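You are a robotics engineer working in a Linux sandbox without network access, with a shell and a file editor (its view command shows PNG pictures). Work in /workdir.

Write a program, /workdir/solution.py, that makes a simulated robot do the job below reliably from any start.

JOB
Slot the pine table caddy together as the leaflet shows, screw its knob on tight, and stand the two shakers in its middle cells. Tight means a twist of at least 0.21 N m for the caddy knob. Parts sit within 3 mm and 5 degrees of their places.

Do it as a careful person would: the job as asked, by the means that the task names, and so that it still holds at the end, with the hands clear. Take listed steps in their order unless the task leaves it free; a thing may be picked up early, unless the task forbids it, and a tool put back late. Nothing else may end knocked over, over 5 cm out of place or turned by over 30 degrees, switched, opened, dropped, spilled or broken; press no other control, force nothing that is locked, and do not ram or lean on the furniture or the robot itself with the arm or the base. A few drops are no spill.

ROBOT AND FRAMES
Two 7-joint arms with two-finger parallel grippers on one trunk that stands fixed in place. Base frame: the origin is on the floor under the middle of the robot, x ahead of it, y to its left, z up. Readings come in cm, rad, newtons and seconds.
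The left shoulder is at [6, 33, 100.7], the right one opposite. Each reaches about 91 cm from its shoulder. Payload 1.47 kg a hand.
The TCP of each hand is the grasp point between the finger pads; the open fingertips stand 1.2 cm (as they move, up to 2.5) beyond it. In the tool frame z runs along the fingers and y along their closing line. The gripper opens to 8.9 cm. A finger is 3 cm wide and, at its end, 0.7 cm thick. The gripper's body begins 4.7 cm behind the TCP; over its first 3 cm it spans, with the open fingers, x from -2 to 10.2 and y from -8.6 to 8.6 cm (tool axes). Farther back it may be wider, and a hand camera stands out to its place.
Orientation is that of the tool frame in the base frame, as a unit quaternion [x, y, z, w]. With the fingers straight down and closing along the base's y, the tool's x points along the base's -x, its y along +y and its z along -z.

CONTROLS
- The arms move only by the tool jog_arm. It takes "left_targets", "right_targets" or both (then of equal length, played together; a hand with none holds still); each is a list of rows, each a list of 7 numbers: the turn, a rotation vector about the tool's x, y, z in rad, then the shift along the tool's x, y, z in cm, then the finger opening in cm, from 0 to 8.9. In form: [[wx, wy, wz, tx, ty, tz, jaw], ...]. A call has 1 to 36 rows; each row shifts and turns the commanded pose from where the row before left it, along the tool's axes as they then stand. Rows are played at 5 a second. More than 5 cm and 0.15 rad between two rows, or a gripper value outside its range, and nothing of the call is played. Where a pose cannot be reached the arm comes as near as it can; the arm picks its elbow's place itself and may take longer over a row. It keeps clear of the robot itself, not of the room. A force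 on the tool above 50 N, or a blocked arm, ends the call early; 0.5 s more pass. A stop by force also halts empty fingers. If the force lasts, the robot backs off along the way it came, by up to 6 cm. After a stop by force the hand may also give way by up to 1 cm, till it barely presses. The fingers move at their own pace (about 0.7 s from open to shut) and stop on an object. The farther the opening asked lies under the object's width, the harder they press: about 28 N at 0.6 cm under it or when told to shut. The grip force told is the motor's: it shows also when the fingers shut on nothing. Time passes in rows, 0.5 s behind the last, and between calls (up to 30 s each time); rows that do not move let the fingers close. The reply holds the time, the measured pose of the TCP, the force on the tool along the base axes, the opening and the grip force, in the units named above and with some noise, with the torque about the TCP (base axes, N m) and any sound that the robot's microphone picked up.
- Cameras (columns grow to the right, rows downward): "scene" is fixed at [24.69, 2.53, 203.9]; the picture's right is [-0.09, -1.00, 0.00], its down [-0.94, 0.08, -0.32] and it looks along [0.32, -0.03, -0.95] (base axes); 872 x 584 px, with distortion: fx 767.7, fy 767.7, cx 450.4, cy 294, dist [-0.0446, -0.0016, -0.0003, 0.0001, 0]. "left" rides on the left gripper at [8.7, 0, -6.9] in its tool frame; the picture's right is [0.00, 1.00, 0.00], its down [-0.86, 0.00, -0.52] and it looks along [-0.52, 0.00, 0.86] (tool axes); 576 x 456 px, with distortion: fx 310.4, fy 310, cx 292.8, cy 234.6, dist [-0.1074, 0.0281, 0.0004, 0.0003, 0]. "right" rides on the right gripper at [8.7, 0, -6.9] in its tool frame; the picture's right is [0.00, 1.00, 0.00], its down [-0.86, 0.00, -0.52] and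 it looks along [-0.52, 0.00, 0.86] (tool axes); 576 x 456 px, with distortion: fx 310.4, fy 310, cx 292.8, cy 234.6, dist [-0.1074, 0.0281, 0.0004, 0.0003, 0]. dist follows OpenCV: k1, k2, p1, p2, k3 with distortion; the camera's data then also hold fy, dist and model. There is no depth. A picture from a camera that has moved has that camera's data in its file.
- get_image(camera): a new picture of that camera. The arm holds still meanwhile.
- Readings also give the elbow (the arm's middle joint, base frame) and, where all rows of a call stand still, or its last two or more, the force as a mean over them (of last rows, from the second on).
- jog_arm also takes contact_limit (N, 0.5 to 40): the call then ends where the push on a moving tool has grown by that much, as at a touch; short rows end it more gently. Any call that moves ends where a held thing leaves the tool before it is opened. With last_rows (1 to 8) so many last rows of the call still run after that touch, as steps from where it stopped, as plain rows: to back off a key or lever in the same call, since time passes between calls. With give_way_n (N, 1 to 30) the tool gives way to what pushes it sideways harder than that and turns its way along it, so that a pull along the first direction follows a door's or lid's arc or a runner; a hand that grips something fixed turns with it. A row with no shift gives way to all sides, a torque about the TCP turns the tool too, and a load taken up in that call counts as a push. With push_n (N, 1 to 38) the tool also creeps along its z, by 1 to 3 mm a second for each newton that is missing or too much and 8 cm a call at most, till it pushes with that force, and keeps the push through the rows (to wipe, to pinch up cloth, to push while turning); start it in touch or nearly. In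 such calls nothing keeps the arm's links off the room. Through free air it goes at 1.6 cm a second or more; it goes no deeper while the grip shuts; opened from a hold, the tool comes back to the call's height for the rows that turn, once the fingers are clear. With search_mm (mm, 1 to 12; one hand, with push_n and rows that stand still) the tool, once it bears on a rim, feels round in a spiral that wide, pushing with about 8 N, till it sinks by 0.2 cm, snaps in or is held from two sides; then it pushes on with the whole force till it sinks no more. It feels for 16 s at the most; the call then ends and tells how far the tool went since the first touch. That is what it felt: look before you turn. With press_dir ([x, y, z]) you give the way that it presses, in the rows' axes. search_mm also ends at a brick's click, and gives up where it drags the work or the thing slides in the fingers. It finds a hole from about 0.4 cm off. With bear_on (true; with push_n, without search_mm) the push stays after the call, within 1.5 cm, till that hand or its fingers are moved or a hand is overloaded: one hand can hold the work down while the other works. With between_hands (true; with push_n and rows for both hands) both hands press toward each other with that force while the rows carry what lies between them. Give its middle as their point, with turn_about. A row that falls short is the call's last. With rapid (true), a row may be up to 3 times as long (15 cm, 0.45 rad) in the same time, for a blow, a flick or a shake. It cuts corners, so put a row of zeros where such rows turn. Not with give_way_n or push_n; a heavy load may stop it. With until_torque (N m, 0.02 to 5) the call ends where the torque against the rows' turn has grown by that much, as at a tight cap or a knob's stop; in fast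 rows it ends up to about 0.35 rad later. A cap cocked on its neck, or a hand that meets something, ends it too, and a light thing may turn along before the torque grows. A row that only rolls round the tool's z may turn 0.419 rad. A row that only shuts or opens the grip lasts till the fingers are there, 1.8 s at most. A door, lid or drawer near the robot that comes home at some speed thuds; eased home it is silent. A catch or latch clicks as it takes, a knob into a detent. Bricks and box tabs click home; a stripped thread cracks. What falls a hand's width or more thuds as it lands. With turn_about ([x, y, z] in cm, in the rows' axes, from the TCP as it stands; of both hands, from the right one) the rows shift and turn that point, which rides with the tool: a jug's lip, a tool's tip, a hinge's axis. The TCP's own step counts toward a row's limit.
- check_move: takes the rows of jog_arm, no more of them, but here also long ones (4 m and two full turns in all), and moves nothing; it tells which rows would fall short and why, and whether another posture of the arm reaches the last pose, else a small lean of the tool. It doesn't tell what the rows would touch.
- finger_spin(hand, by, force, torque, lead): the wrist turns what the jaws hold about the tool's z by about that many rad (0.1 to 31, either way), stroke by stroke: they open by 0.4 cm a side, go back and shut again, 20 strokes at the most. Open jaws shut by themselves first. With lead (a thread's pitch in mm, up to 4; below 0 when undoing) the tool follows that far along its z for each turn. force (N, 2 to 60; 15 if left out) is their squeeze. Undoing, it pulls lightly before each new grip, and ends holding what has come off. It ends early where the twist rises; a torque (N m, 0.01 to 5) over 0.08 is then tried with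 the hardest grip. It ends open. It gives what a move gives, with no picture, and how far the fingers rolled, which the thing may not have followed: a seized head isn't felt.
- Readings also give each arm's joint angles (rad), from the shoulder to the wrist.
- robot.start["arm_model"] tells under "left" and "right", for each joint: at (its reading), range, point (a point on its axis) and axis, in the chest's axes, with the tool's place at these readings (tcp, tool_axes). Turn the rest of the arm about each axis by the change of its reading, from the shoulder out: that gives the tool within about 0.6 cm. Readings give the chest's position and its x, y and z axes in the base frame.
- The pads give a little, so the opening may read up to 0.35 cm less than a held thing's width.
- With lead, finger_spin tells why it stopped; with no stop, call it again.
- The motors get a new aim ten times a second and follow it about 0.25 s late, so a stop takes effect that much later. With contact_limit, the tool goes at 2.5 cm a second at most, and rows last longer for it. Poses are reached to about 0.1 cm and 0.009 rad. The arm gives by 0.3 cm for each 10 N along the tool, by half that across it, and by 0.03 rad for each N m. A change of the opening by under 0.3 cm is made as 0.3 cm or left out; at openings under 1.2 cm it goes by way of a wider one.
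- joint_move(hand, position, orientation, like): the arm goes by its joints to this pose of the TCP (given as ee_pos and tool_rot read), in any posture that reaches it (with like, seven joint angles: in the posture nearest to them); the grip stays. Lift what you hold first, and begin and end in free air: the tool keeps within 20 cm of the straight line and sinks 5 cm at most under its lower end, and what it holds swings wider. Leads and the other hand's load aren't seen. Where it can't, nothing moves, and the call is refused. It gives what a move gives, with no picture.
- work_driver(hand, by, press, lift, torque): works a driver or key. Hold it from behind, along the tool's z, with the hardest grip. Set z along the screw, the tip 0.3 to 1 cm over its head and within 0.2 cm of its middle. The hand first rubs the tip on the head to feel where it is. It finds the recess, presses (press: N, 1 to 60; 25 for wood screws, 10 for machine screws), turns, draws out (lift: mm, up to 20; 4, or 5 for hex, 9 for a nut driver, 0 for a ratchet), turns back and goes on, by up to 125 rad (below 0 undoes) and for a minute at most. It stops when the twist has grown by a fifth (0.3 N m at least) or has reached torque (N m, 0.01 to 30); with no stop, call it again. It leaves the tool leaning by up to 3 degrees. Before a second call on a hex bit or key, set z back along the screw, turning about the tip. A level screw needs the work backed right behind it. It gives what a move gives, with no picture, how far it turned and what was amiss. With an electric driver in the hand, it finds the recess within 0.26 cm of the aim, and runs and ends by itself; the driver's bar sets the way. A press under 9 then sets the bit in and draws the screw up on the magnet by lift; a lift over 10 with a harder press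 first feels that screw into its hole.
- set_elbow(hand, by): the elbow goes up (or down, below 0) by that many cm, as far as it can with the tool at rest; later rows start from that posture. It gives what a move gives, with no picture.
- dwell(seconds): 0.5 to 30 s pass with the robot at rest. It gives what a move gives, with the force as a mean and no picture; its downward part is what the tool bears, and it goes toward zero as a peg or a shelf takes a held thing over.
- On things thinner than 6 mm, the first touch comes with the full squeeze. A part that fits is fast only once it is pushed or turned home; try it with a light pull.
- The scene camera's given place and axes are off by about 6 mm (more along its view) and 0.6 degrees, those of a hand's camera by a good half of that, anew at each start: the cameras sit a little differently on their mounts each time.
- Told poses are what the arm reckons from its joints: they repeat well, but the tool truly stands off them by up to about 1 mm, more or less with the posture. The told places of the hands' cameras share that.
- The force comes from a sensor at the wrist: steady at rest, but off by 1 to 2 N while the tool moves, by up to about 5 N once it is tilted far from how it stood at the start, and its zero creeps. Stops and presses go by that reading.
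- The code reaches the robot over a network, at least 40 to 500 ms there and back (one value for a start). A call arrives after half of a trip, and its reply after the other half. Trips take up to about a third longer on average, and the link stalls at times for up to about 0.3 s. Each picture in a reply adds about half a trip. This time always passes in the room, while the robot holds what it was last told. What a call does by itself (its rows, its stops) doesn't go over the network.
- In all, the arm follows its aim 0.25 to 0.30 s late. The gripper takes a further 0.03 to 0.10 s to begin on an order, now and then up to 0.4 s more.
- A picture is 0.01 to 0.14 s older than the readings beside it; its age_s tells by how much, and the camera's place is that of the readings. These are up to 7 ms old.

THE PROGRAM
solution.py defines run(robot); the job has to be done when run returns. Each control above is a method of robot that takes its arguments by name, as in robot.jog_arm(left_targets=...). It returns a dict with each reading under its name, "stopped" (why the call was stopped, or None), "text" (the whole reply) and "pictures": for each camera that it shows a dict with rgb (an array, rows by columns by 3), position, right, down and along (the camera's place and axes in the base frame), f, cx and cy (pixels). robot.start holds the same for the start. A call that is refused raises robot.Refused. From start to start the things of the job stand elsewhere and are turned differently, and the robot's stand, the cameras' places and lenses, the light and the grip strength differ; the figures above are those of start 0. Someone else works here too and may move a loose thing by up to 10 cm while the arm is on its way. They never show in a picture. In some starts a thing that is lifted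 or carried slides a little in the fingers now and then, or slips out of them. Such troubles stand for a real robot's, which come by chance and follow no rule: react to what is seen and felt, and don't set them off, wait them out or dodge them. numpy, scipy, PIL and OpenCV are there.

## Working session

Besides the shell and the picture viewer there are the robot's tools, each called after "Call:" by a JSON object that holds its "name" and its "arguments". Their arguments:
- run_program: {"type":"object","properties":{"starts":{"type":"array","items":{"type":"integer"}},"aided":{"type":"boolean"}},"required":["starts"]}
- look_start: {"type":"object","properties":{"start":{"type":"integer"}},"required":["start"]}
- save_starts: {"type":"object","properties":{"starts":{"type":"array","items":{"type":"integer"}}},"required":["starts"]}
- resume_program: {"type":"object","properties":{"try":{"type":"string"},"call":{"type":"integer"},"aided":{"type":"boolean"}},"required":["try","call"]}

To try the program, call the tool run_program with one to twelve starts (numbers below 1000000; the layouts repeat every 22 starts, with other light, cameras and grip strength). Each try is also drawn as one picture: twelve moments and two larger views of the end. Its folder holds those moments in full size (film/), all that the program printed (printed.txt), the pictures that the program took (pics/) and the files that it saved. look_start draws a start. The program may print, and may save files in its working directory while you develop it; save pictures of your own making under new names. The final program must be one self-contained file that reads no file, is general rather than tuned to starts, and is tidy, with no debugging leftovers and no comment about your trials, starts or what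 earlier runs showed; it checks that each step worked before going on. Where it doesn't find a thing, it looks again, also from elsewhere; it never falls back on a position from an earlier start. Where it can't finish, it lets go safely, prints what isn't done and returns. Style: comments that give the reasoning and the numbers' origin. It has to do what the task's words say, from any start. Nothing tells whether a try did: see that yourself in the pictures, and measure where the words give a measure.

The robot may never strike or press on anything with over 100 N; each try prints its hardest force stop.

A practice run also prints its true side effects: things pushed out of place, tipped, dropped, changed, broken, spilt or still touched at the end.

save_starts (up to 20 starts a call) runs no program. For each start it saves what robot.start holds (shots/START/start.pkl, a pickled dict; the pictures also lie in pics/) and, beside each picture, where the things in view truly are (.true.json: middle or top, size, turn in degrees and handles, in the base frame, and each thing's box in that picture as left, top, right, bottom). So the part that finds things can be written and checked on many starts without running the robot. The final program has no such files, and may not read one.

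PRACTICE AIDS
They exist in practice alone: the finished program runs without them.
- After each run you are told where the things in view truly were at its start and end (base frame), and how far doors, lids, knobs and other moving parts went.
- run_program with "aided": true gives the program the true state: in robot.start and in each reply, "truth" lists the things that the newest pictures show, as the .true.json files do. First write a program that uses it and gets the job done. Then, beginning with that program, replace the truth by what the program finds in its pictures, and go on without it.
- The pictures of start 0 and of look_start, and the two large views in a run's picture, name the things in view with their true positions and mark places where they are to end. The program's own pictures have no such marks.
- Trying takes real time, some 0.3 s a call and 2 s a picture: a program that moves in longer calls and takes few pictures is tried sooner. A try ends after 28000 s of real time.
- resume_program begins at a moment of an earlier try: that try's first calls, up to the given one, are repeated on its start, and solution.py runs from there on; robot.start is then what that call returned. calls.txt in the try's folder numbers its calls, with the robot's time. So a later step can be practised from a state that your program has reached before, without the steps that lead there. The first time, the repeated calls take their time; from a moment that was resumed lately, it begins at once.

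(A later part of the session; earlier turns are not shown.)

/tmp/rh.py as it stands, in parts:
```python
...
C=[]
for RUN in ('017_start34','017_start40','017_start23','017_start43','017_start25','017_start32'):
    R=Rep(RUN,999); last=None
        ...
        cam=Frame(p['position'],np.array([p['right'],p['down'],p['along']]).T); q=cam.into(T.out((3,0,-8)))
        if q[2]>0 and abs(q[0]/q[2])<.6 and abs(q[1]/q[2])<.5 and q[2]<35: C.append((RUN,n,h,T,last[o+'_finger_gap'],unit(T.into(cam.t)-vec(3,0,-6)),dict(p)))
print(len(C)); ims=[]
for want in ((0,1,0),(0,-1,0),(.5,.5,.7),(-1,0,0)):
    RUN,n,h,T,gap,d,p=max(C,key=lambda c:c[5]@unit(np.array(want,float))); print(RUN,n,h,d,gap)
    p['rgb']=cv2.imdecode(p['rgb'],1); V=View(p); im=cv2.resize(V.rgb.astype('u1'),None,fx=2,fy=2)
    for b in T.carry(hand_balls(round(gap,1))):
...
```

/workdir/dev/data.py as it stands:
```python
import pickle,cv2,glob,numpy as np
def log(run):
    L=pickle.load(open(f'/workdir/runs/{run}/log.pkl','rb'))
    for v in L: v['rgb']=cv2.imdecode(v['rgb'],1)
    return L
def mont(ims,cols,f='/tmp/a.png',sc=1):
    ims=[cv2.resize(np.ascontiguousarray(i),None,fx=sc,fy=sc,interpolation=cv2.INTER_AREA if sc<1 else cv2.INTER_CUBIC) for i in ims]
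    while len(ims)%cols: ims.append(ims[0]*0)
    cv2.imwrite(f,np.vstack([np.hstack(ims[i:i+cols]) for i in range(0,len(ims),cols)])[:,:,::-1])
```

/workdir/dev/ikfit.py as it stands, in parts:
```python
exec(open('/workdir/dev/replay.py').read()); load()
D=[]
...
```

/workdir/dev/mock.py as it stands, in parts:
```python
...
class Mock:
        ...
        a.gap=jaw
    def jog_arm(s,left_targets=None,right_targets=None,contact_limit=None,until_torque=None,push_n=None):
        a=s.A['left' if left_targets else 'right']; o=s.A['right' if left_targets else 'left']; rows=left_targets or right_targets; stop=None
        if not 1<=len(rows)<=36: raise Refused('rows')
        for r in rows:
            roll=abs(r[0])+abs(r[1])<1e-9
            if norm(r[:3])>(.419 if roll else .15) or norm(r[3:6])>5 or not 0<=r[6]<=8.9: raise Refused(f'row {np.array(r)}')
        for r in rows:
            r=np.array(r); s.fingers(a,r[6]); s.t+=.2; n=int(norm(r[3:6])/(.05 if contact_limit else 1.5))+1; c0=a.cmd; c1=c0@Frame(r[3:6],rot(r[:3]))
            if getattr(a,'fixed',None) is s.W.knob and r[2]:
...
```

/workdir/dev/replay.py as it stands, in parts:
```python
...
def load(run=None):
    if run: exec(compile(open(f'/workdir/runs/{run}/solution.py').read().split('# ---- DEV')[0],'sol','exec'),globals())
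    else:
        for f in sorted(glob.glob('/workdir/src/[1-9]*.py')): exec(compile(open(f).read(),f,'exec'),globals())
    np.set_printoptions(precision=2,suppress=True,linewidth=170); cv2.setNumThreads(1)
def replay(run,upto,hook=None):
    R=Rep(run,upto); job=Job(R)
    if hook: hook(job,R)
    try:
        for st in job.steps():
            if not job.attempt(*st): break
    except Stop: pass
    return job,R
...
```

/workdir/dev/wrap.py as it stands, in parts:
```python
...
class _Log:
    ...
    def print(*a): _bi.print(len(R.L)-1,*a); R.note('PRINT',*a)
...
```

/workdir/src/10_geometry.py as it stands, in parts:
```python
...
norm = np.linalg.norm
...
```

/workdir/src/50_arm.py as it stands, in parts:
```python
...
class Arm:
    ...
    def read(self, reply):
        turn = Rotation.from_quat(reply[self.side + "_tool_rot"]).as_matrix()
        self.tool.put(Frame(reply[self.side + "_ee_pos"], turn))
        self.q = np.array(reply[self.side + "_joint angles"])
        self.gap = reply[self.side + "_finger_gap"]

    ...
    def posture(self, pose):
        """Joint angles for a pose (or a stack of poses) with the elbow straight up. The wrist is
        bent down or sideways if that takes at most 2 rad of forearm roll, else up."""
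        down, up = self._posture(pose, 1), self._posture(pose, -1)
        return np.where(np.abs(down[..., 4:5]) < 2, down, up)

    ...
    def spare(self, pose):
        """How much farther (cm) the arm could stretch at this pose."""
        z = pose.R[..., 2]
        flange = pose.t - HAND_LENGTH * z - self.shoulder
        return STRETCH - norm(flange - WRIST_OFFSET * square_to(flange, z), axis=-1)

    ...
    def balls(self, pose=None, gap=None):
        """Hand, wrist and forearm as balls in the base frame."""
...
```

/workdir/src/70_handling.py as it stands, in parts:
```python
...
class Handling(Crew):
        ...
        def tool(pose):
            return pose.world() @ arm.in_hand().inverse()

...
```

View /tmp/a.png

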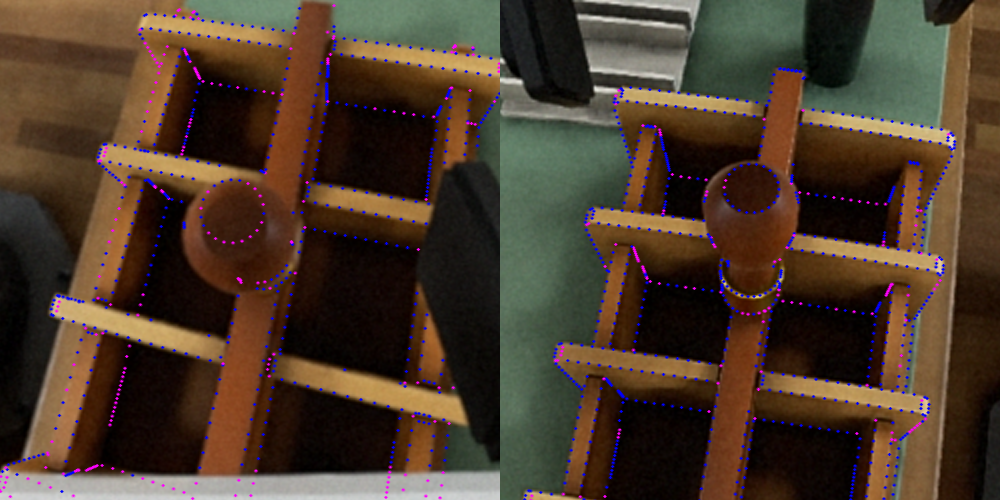

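```bash
cd /workdir; sed -i "s/abs(q\[0\]\/q\[2\])<.6 and abs(q\[1\]\/q\[2\])<.5/abs(q[0]\/q[2])<.95 and abs(q[1]\/q[2])<.75/; s/    p\['rgb'\]=cv2.imdecode(p\['rgb'\],1); V=View(p)/    V=View(dict(p,rgb=cv2.imdecode(p['rgb'],1)))/; s/(.5,.5,.7),(-1,0,0)/(1,0,0),(-1,0,0)/; s/'017_start32')/'017_start32','016_start12','016_start0','017_start39','017_start27')/" /tmp/rh.py; python /tmp/rh.py
```

```text
44
017_start32 230 right [-0.32  0.79 -0.53] 3.08
017_start39 268 left [ 0.66 -0.74 -0.14] 0.8
017_start25 267 left [ 0.7  -0.67  0.25] 0.8
017_start34 246 left [-0.85 -0.29 -0.44] 3.09
```

View /tmp/a.png

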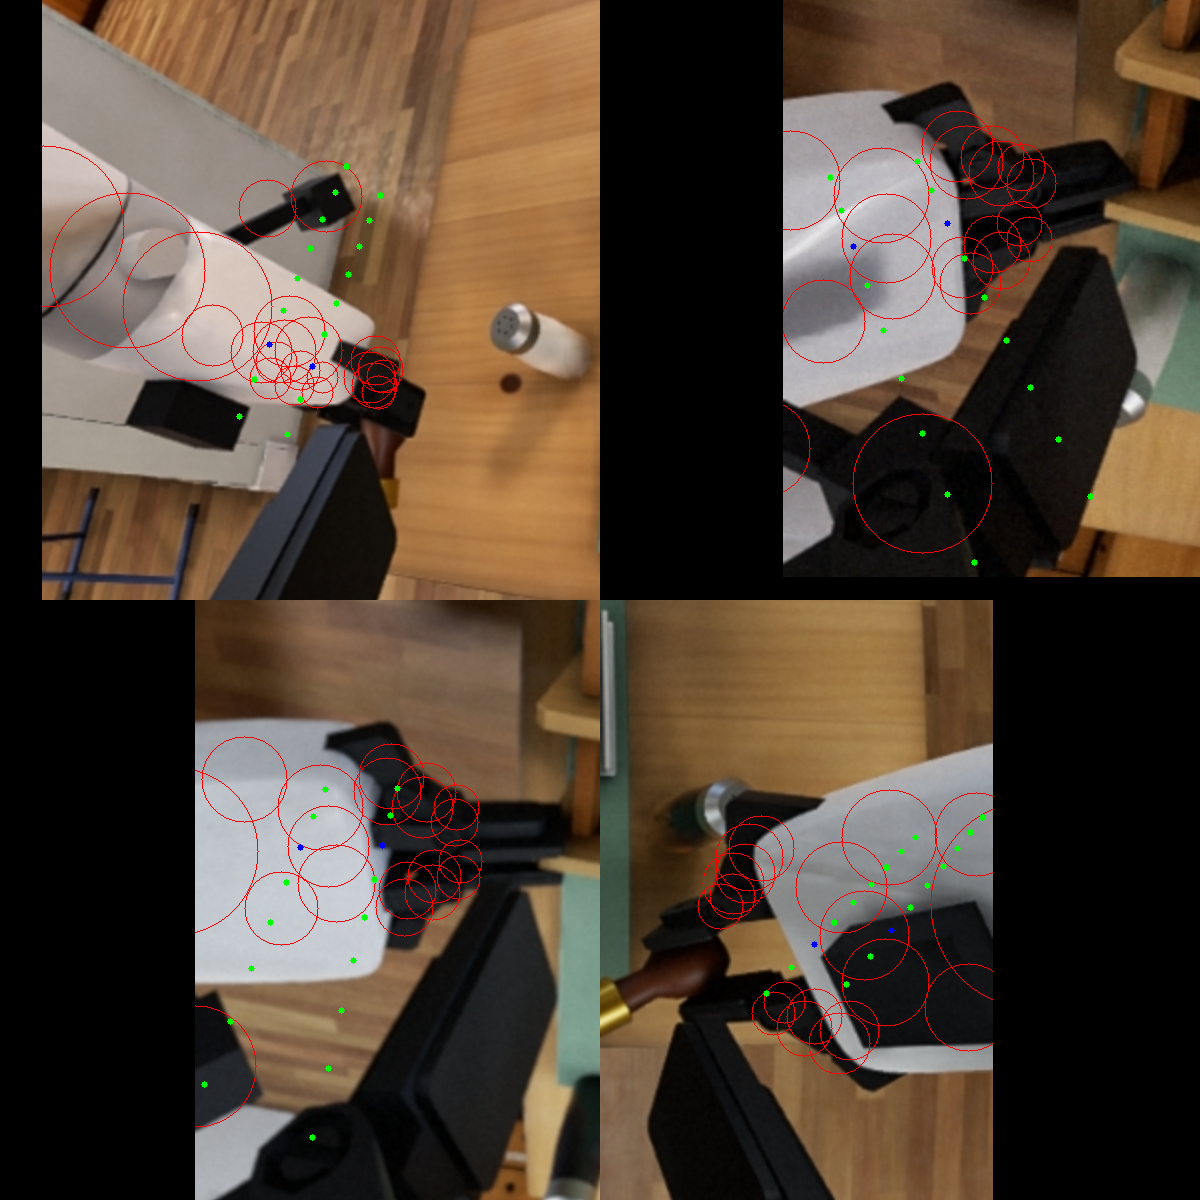

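```bash
cd /workdir; cat > /tmp/r32.py <<'E'
exec(open('/workdir/dev/replay.py').read())
RUN='017_start32'; load(RUN)
job,R=replay(RUN,228)
L,A=job.arms; print(R.L[227][2]['text'][-700:]); print(len(R.L[227][1]['right_targets']))
job,R=replay(RUN,227); L,A=job.arms
g=R.stack['travel']['goal']; print('goal',g.t,g.R[:,2],g.R[:,0],A.posture(g),A.spare(g)); print([l[-1].t for l in R.stack['travel']['over']],R.stack['travel']['down'] and 1)
print('left',L.tool.t,L.tool.R[:,2],L.balls()[-4:],R.L[226][2]['left_elbow'])
E
python /tmp/r32.py
```

```text
put the knob on the post: the right hand didn't arrive: it fell short
stop at 228 jog_arm
 [1.375, 1.269, -1.178, 1.278, -0.178, 1.435, 1.808]
left_elbow: [16.31, 5.9, 107.5]
right_ee_pos: [48.48, -16.19, 109.7]
right_tool_rot: [0.937, -0.168, 0.302, 0.056]
right_wrist_force: [-0.7, -0.2, -0.8]
right_torque: [0.0, -0.14, 0.03]
right_finger_gap: 8.88
right_gripper_force: 0.0
right_joint angles: [0.483, -0.379, 0.082, 2.224, -0.564, 0.97, 1.169]
right_elbow: [0.51, -35.4, 129.9]
right hand out of reach, approached as far as the arm can: row 12 (row 12: the arm would meet the other arm; short by 0.7 cm and 0.0 rad)
right joints allow a turn about the tool's z of: [1.92, 0.0]
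chest position: [-0.01, -0.01, 100.72]
chest axes: [[1.0, 0.0001, 0.0], [-0.0001, 1.0, 0.0], [0.0, 0.0, 1.0]]
22
stop at 227 jog_arm
goal [46.44 19.04 92.58] [ 0.8  -0.29 -0.53] [ 0.5  -0.18  0.85] [ 1.2   0.7   0.    1.42 -1.09  1.28  2.04] 7.910445240311667
[array([ 50.  , -49.01, 109.7 ]), array([ 46.44,  19.04, 109.7 ])] 1
left [61.56 12.05 93.24] [ 0.27  0.93 -0.26] [[ 49.16 -10.58  94.67   5.5 ]
 [ 43.76  -5.13  98.38   5.5 ]
 [ 38.37   0.31 102.09   5.5 ]
 [ 32.97   5.76 105.8    5.5 ]] [16.31, 5.9, 107.5]
```

```bash
cd /workdir; cat > dev/moves.py <<'E'
"""python dev/moves.py RUNGLOB : things that changed place between pictures while no hand was shut"""
import sys,glob,pickle,numpy as np
for f in sorted(glob.glob(f'/workdir/runs/{sys.argv[1]}/log.pkl')):
    L=pickle.load(open(f,'rb')); seen={}; grip=0
    for n,(c,k,r) in enumerate(L):
        if isinstance(r,str): continue
        if c!='get_image' and n:
            for h in ('left','right'):
                if r[h+'_gripper_force']>5: grip=n
            continue
        ts=r.get('truth') or []; ts=ts if isinstance(ts,list) else sum([v if isinstance(v,list) else v.get('things',[]) for v in ts.values()],[])
        for t in ts:
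            if 'rail' in t['name'] or 'cross' in t['name'] or 'centre' not in t: continue
            o=seen.get(t['name']); p=np.array(t['centre'])
            if o and np.linalg.norm(p-o[1])>.7 and (grip<o[0] or 'rack' in t['name'] or abs(p[2]-o[1][2])<.3 and not (t['name']=='caddy floor' and n<90)): print(f.split('/')[-2],n,t['name'],o[0],o[1],p,'last grip',grip)
            seen[t['name']]=(n,p)
E
python dev/moves.py '01[67]*'; grep -c take_stock runs/017*/trace.txt; python - <<'E'
import pickle
L=pickle.load(open('/workdir/runs/017_start36/log.pkl','rb'))
for n in range(72,80):
    if L[n][0]=='get_image': print([t for t in L[n][2]['truth'] if 'side' in t['name']]); break
print(L[69][2]['text'][-500:]); print(L[70][2]['text'][-300:])
E
```

```text
017_start23 25 caddy floor 22 [71.9  3.8 79.7] [65.3  6.  79.7] last grip 0
017_start25 232 caddy knob 222 [ 57.7 -27.   76.1] [ 61.3 -13.2  76.1] last grip 228
017_start39 49 caddy knob 39 [58.3 19.7 76.1] [56.9 16.4 76.1] last grip 45
runs/017_start23/trace.txt:8
runs/017_start25/trace.txt:9
runs/017_start27/trace.txt:130
runs/017_start29/trace.txt:16
runs/017_start32/trace.txt:22
runs/017_start34/trace.txt:14
runs/017_start36/trace.txt:86
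runs/017_start39/trace.txt:8
runs/017_start40/trace.txt:0
runs/017_start43/trace.txt:0
[{'name': 'side rail', 'centre': [68.4, 8.4, 77.9], 'size': [24.0, 0.8, 5.6], 'yaw': -90.0, 'tilt': 0, 'foot_top_z': [75.1, 80.7]}, {'name': 'side rail', 'centre': [55.7, 15.1, 76.5], 'size': [24.0, 0.8, 5.6], 'yaw': -79.0, 'tilt': 90, 'foot_top_z': [76.1, 76.9]}]
22]
right_wrist_force: [-0.3, 0.3, -0.1]
right_torque: [-0.05, -0.06, 0.01]
right_finger_gap: 8.88
right_gripper_force: 0.1
right_joint angles: [0.429, -0.293, -0.717, 2.231, -0.267, 0.885, 0.204]
right_elbow: [3.21, -38.1, 129.89]
left joints allow a turn about the tool's z of: [2.094, -4.189]
chest position: [0.0, -0.01, 100.71]
chest axes: [[1.0, 0.0, 0.0], [0.0, 1.0, 0.0], [0.0, 0.0, 1.0]]
stopped in row 20 (left hand): the held thing left the tool; the commanded pose is now the measured one
, -0.07]
right_torque: [-0.05, -0.06, 0.01]
right_finger_gap: 8.88
right_gripper_force: 0.0
right_joint angles: [0.429, -0.295, -0.717, 2.231, -0.267, 0.885, 0.204]
right_elbow: [3.21, -38.1, 129.89]
chest position: [0.0, -0.01, 100.71]
chest axes: [[1.0, 0.0, 0.0], [0.0, 1.0, 0.0], [0.0, 0.0, 1.0]]
```

```bash
cd /workdir; ls runs/017_start36/pics | grep png | sed -n '27,40p' | tr '\n' ' '; python - <<'E'
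import cv2,numpy as np,glob
fs=[f for f in sorted(glob.glob('/workdir/runs/017_start36/pics/*.png')) if 72<int(f.split('/')[-1][:3])<86][:4]
print(fs); ims=[cv2.imread(f) for f in fs]; cv2.imwrite('/tmp/a.png',np.vstack([np.hstack(ims[:2]),np.hstack(ims[2:4])]))
E
```

```text
096_right.png 097_left.png 098_right.png 101_left.png 103_right.png 105_left.png 108_right.png 110_left.png 112_left.png 114_right.png 117_left.png 119_right.png 121_left.png 124_left.png ['/workdir/runs/017_start36/pics/075_left.png', '/workdir/runs/017_start36/pics/076_right.png', '/workdir/runs/017_start36/pics/080_left.png']Traceback (most recent call last):
  File "<stdin>", line 3, in <module>
    return _nx.concatenate(arrs, 0, dtype=dtype, casting=casting)
           ~~~~~~~~~~~~~~~^^^^^^^^^^^^^^^^^^^^^^^^^^^^^^^^^^^^^^^
ValueError: all the input array dimensions except for the concatenation axis must match exactly, but along dimension 1, the array at index 0 has size 1152 and the array at index 1 has size 576
```

View /tmp/a.png

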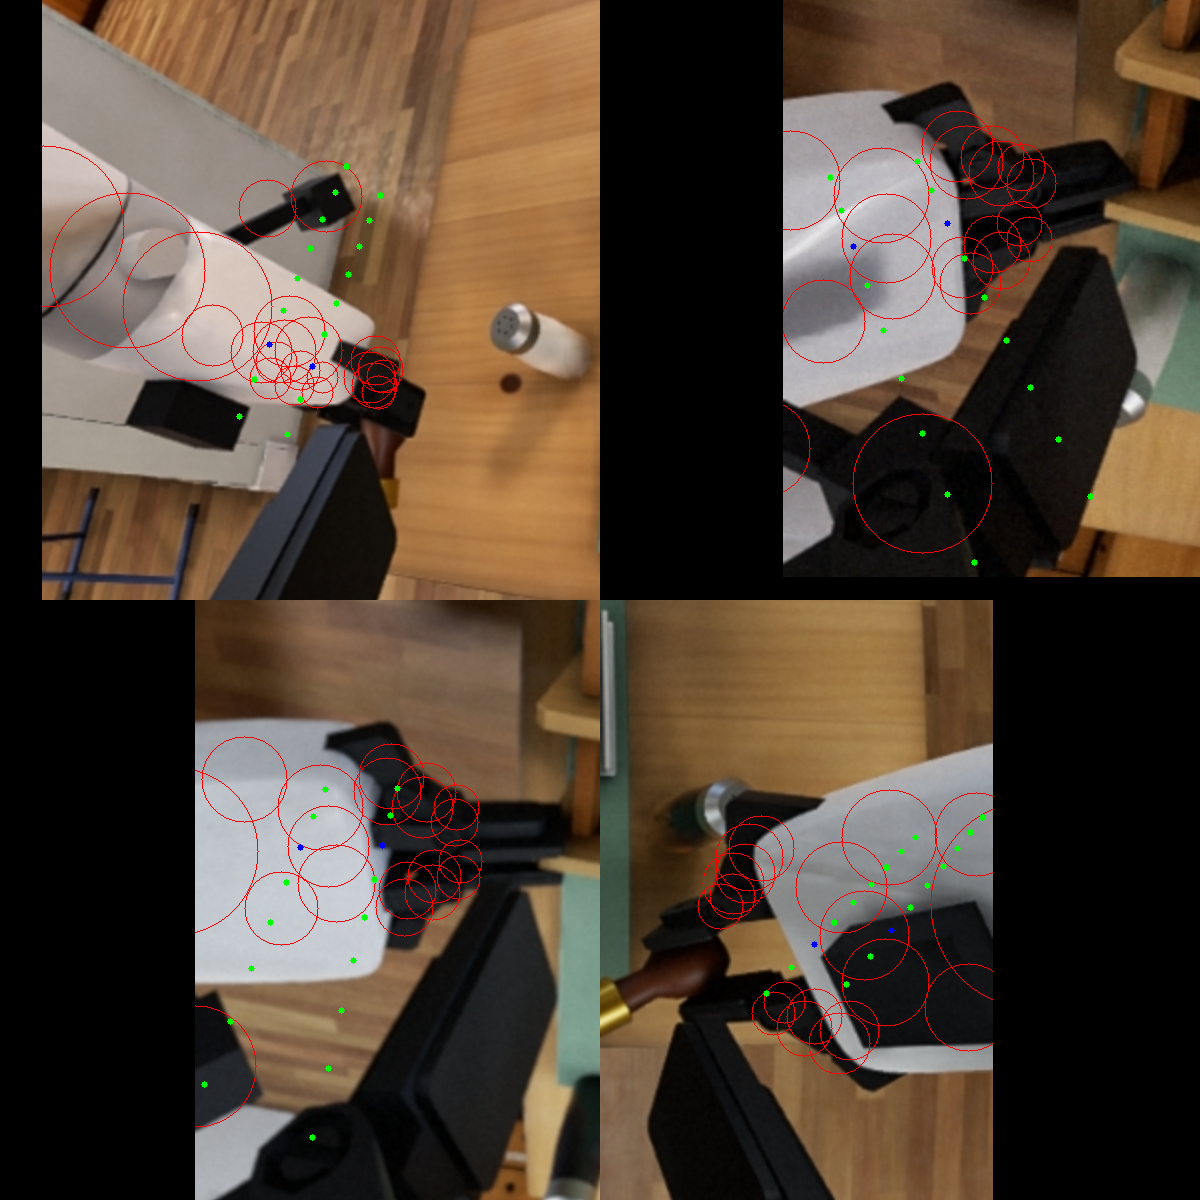

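```bash
cd /workdir; wc -l src/*.py dev/*
```

```text
     8 src/00_head.py
   320 src/10_geometry.py
   152 src/20_parts.py
   354 src/30_vision.py
   219 src/40_scene.py
   288 src/50_arm.py
   274 src/60_crew.py
   370 src/70_handling.py
   300 src/80_job.py
     1 dev/am12.py
     5 dev/batch.sh
     2 dev/build.sh
    74 dev/cal005.pkl
    19 dev/cam0.py
     9 dev/data.py
     9 dev/dbg.py
    32 dev/e1.py
    32 dev/e2.py
    28 dev/e3.py
    24 dev/e4.py
    17 dev/e5.py
    22 dev/e6.py
    20 dev/e7.py
    28 dev/ikfit.py
    75 dev/lib0.py
   206 dev/mock.py
     9 dev/mont.py
    16 dev/moves.py
    51 dev/replay.py
     8 dev/summ.py
    35 dev/t1.py
    15 dev/t2.py
    21 dev/t3.py
    15 dev/t4.py
    24 dev/t5.py
     3 dev/tr.sh
    24 dev/vis.py
    36 dev/wrap.py
  3145 total
```

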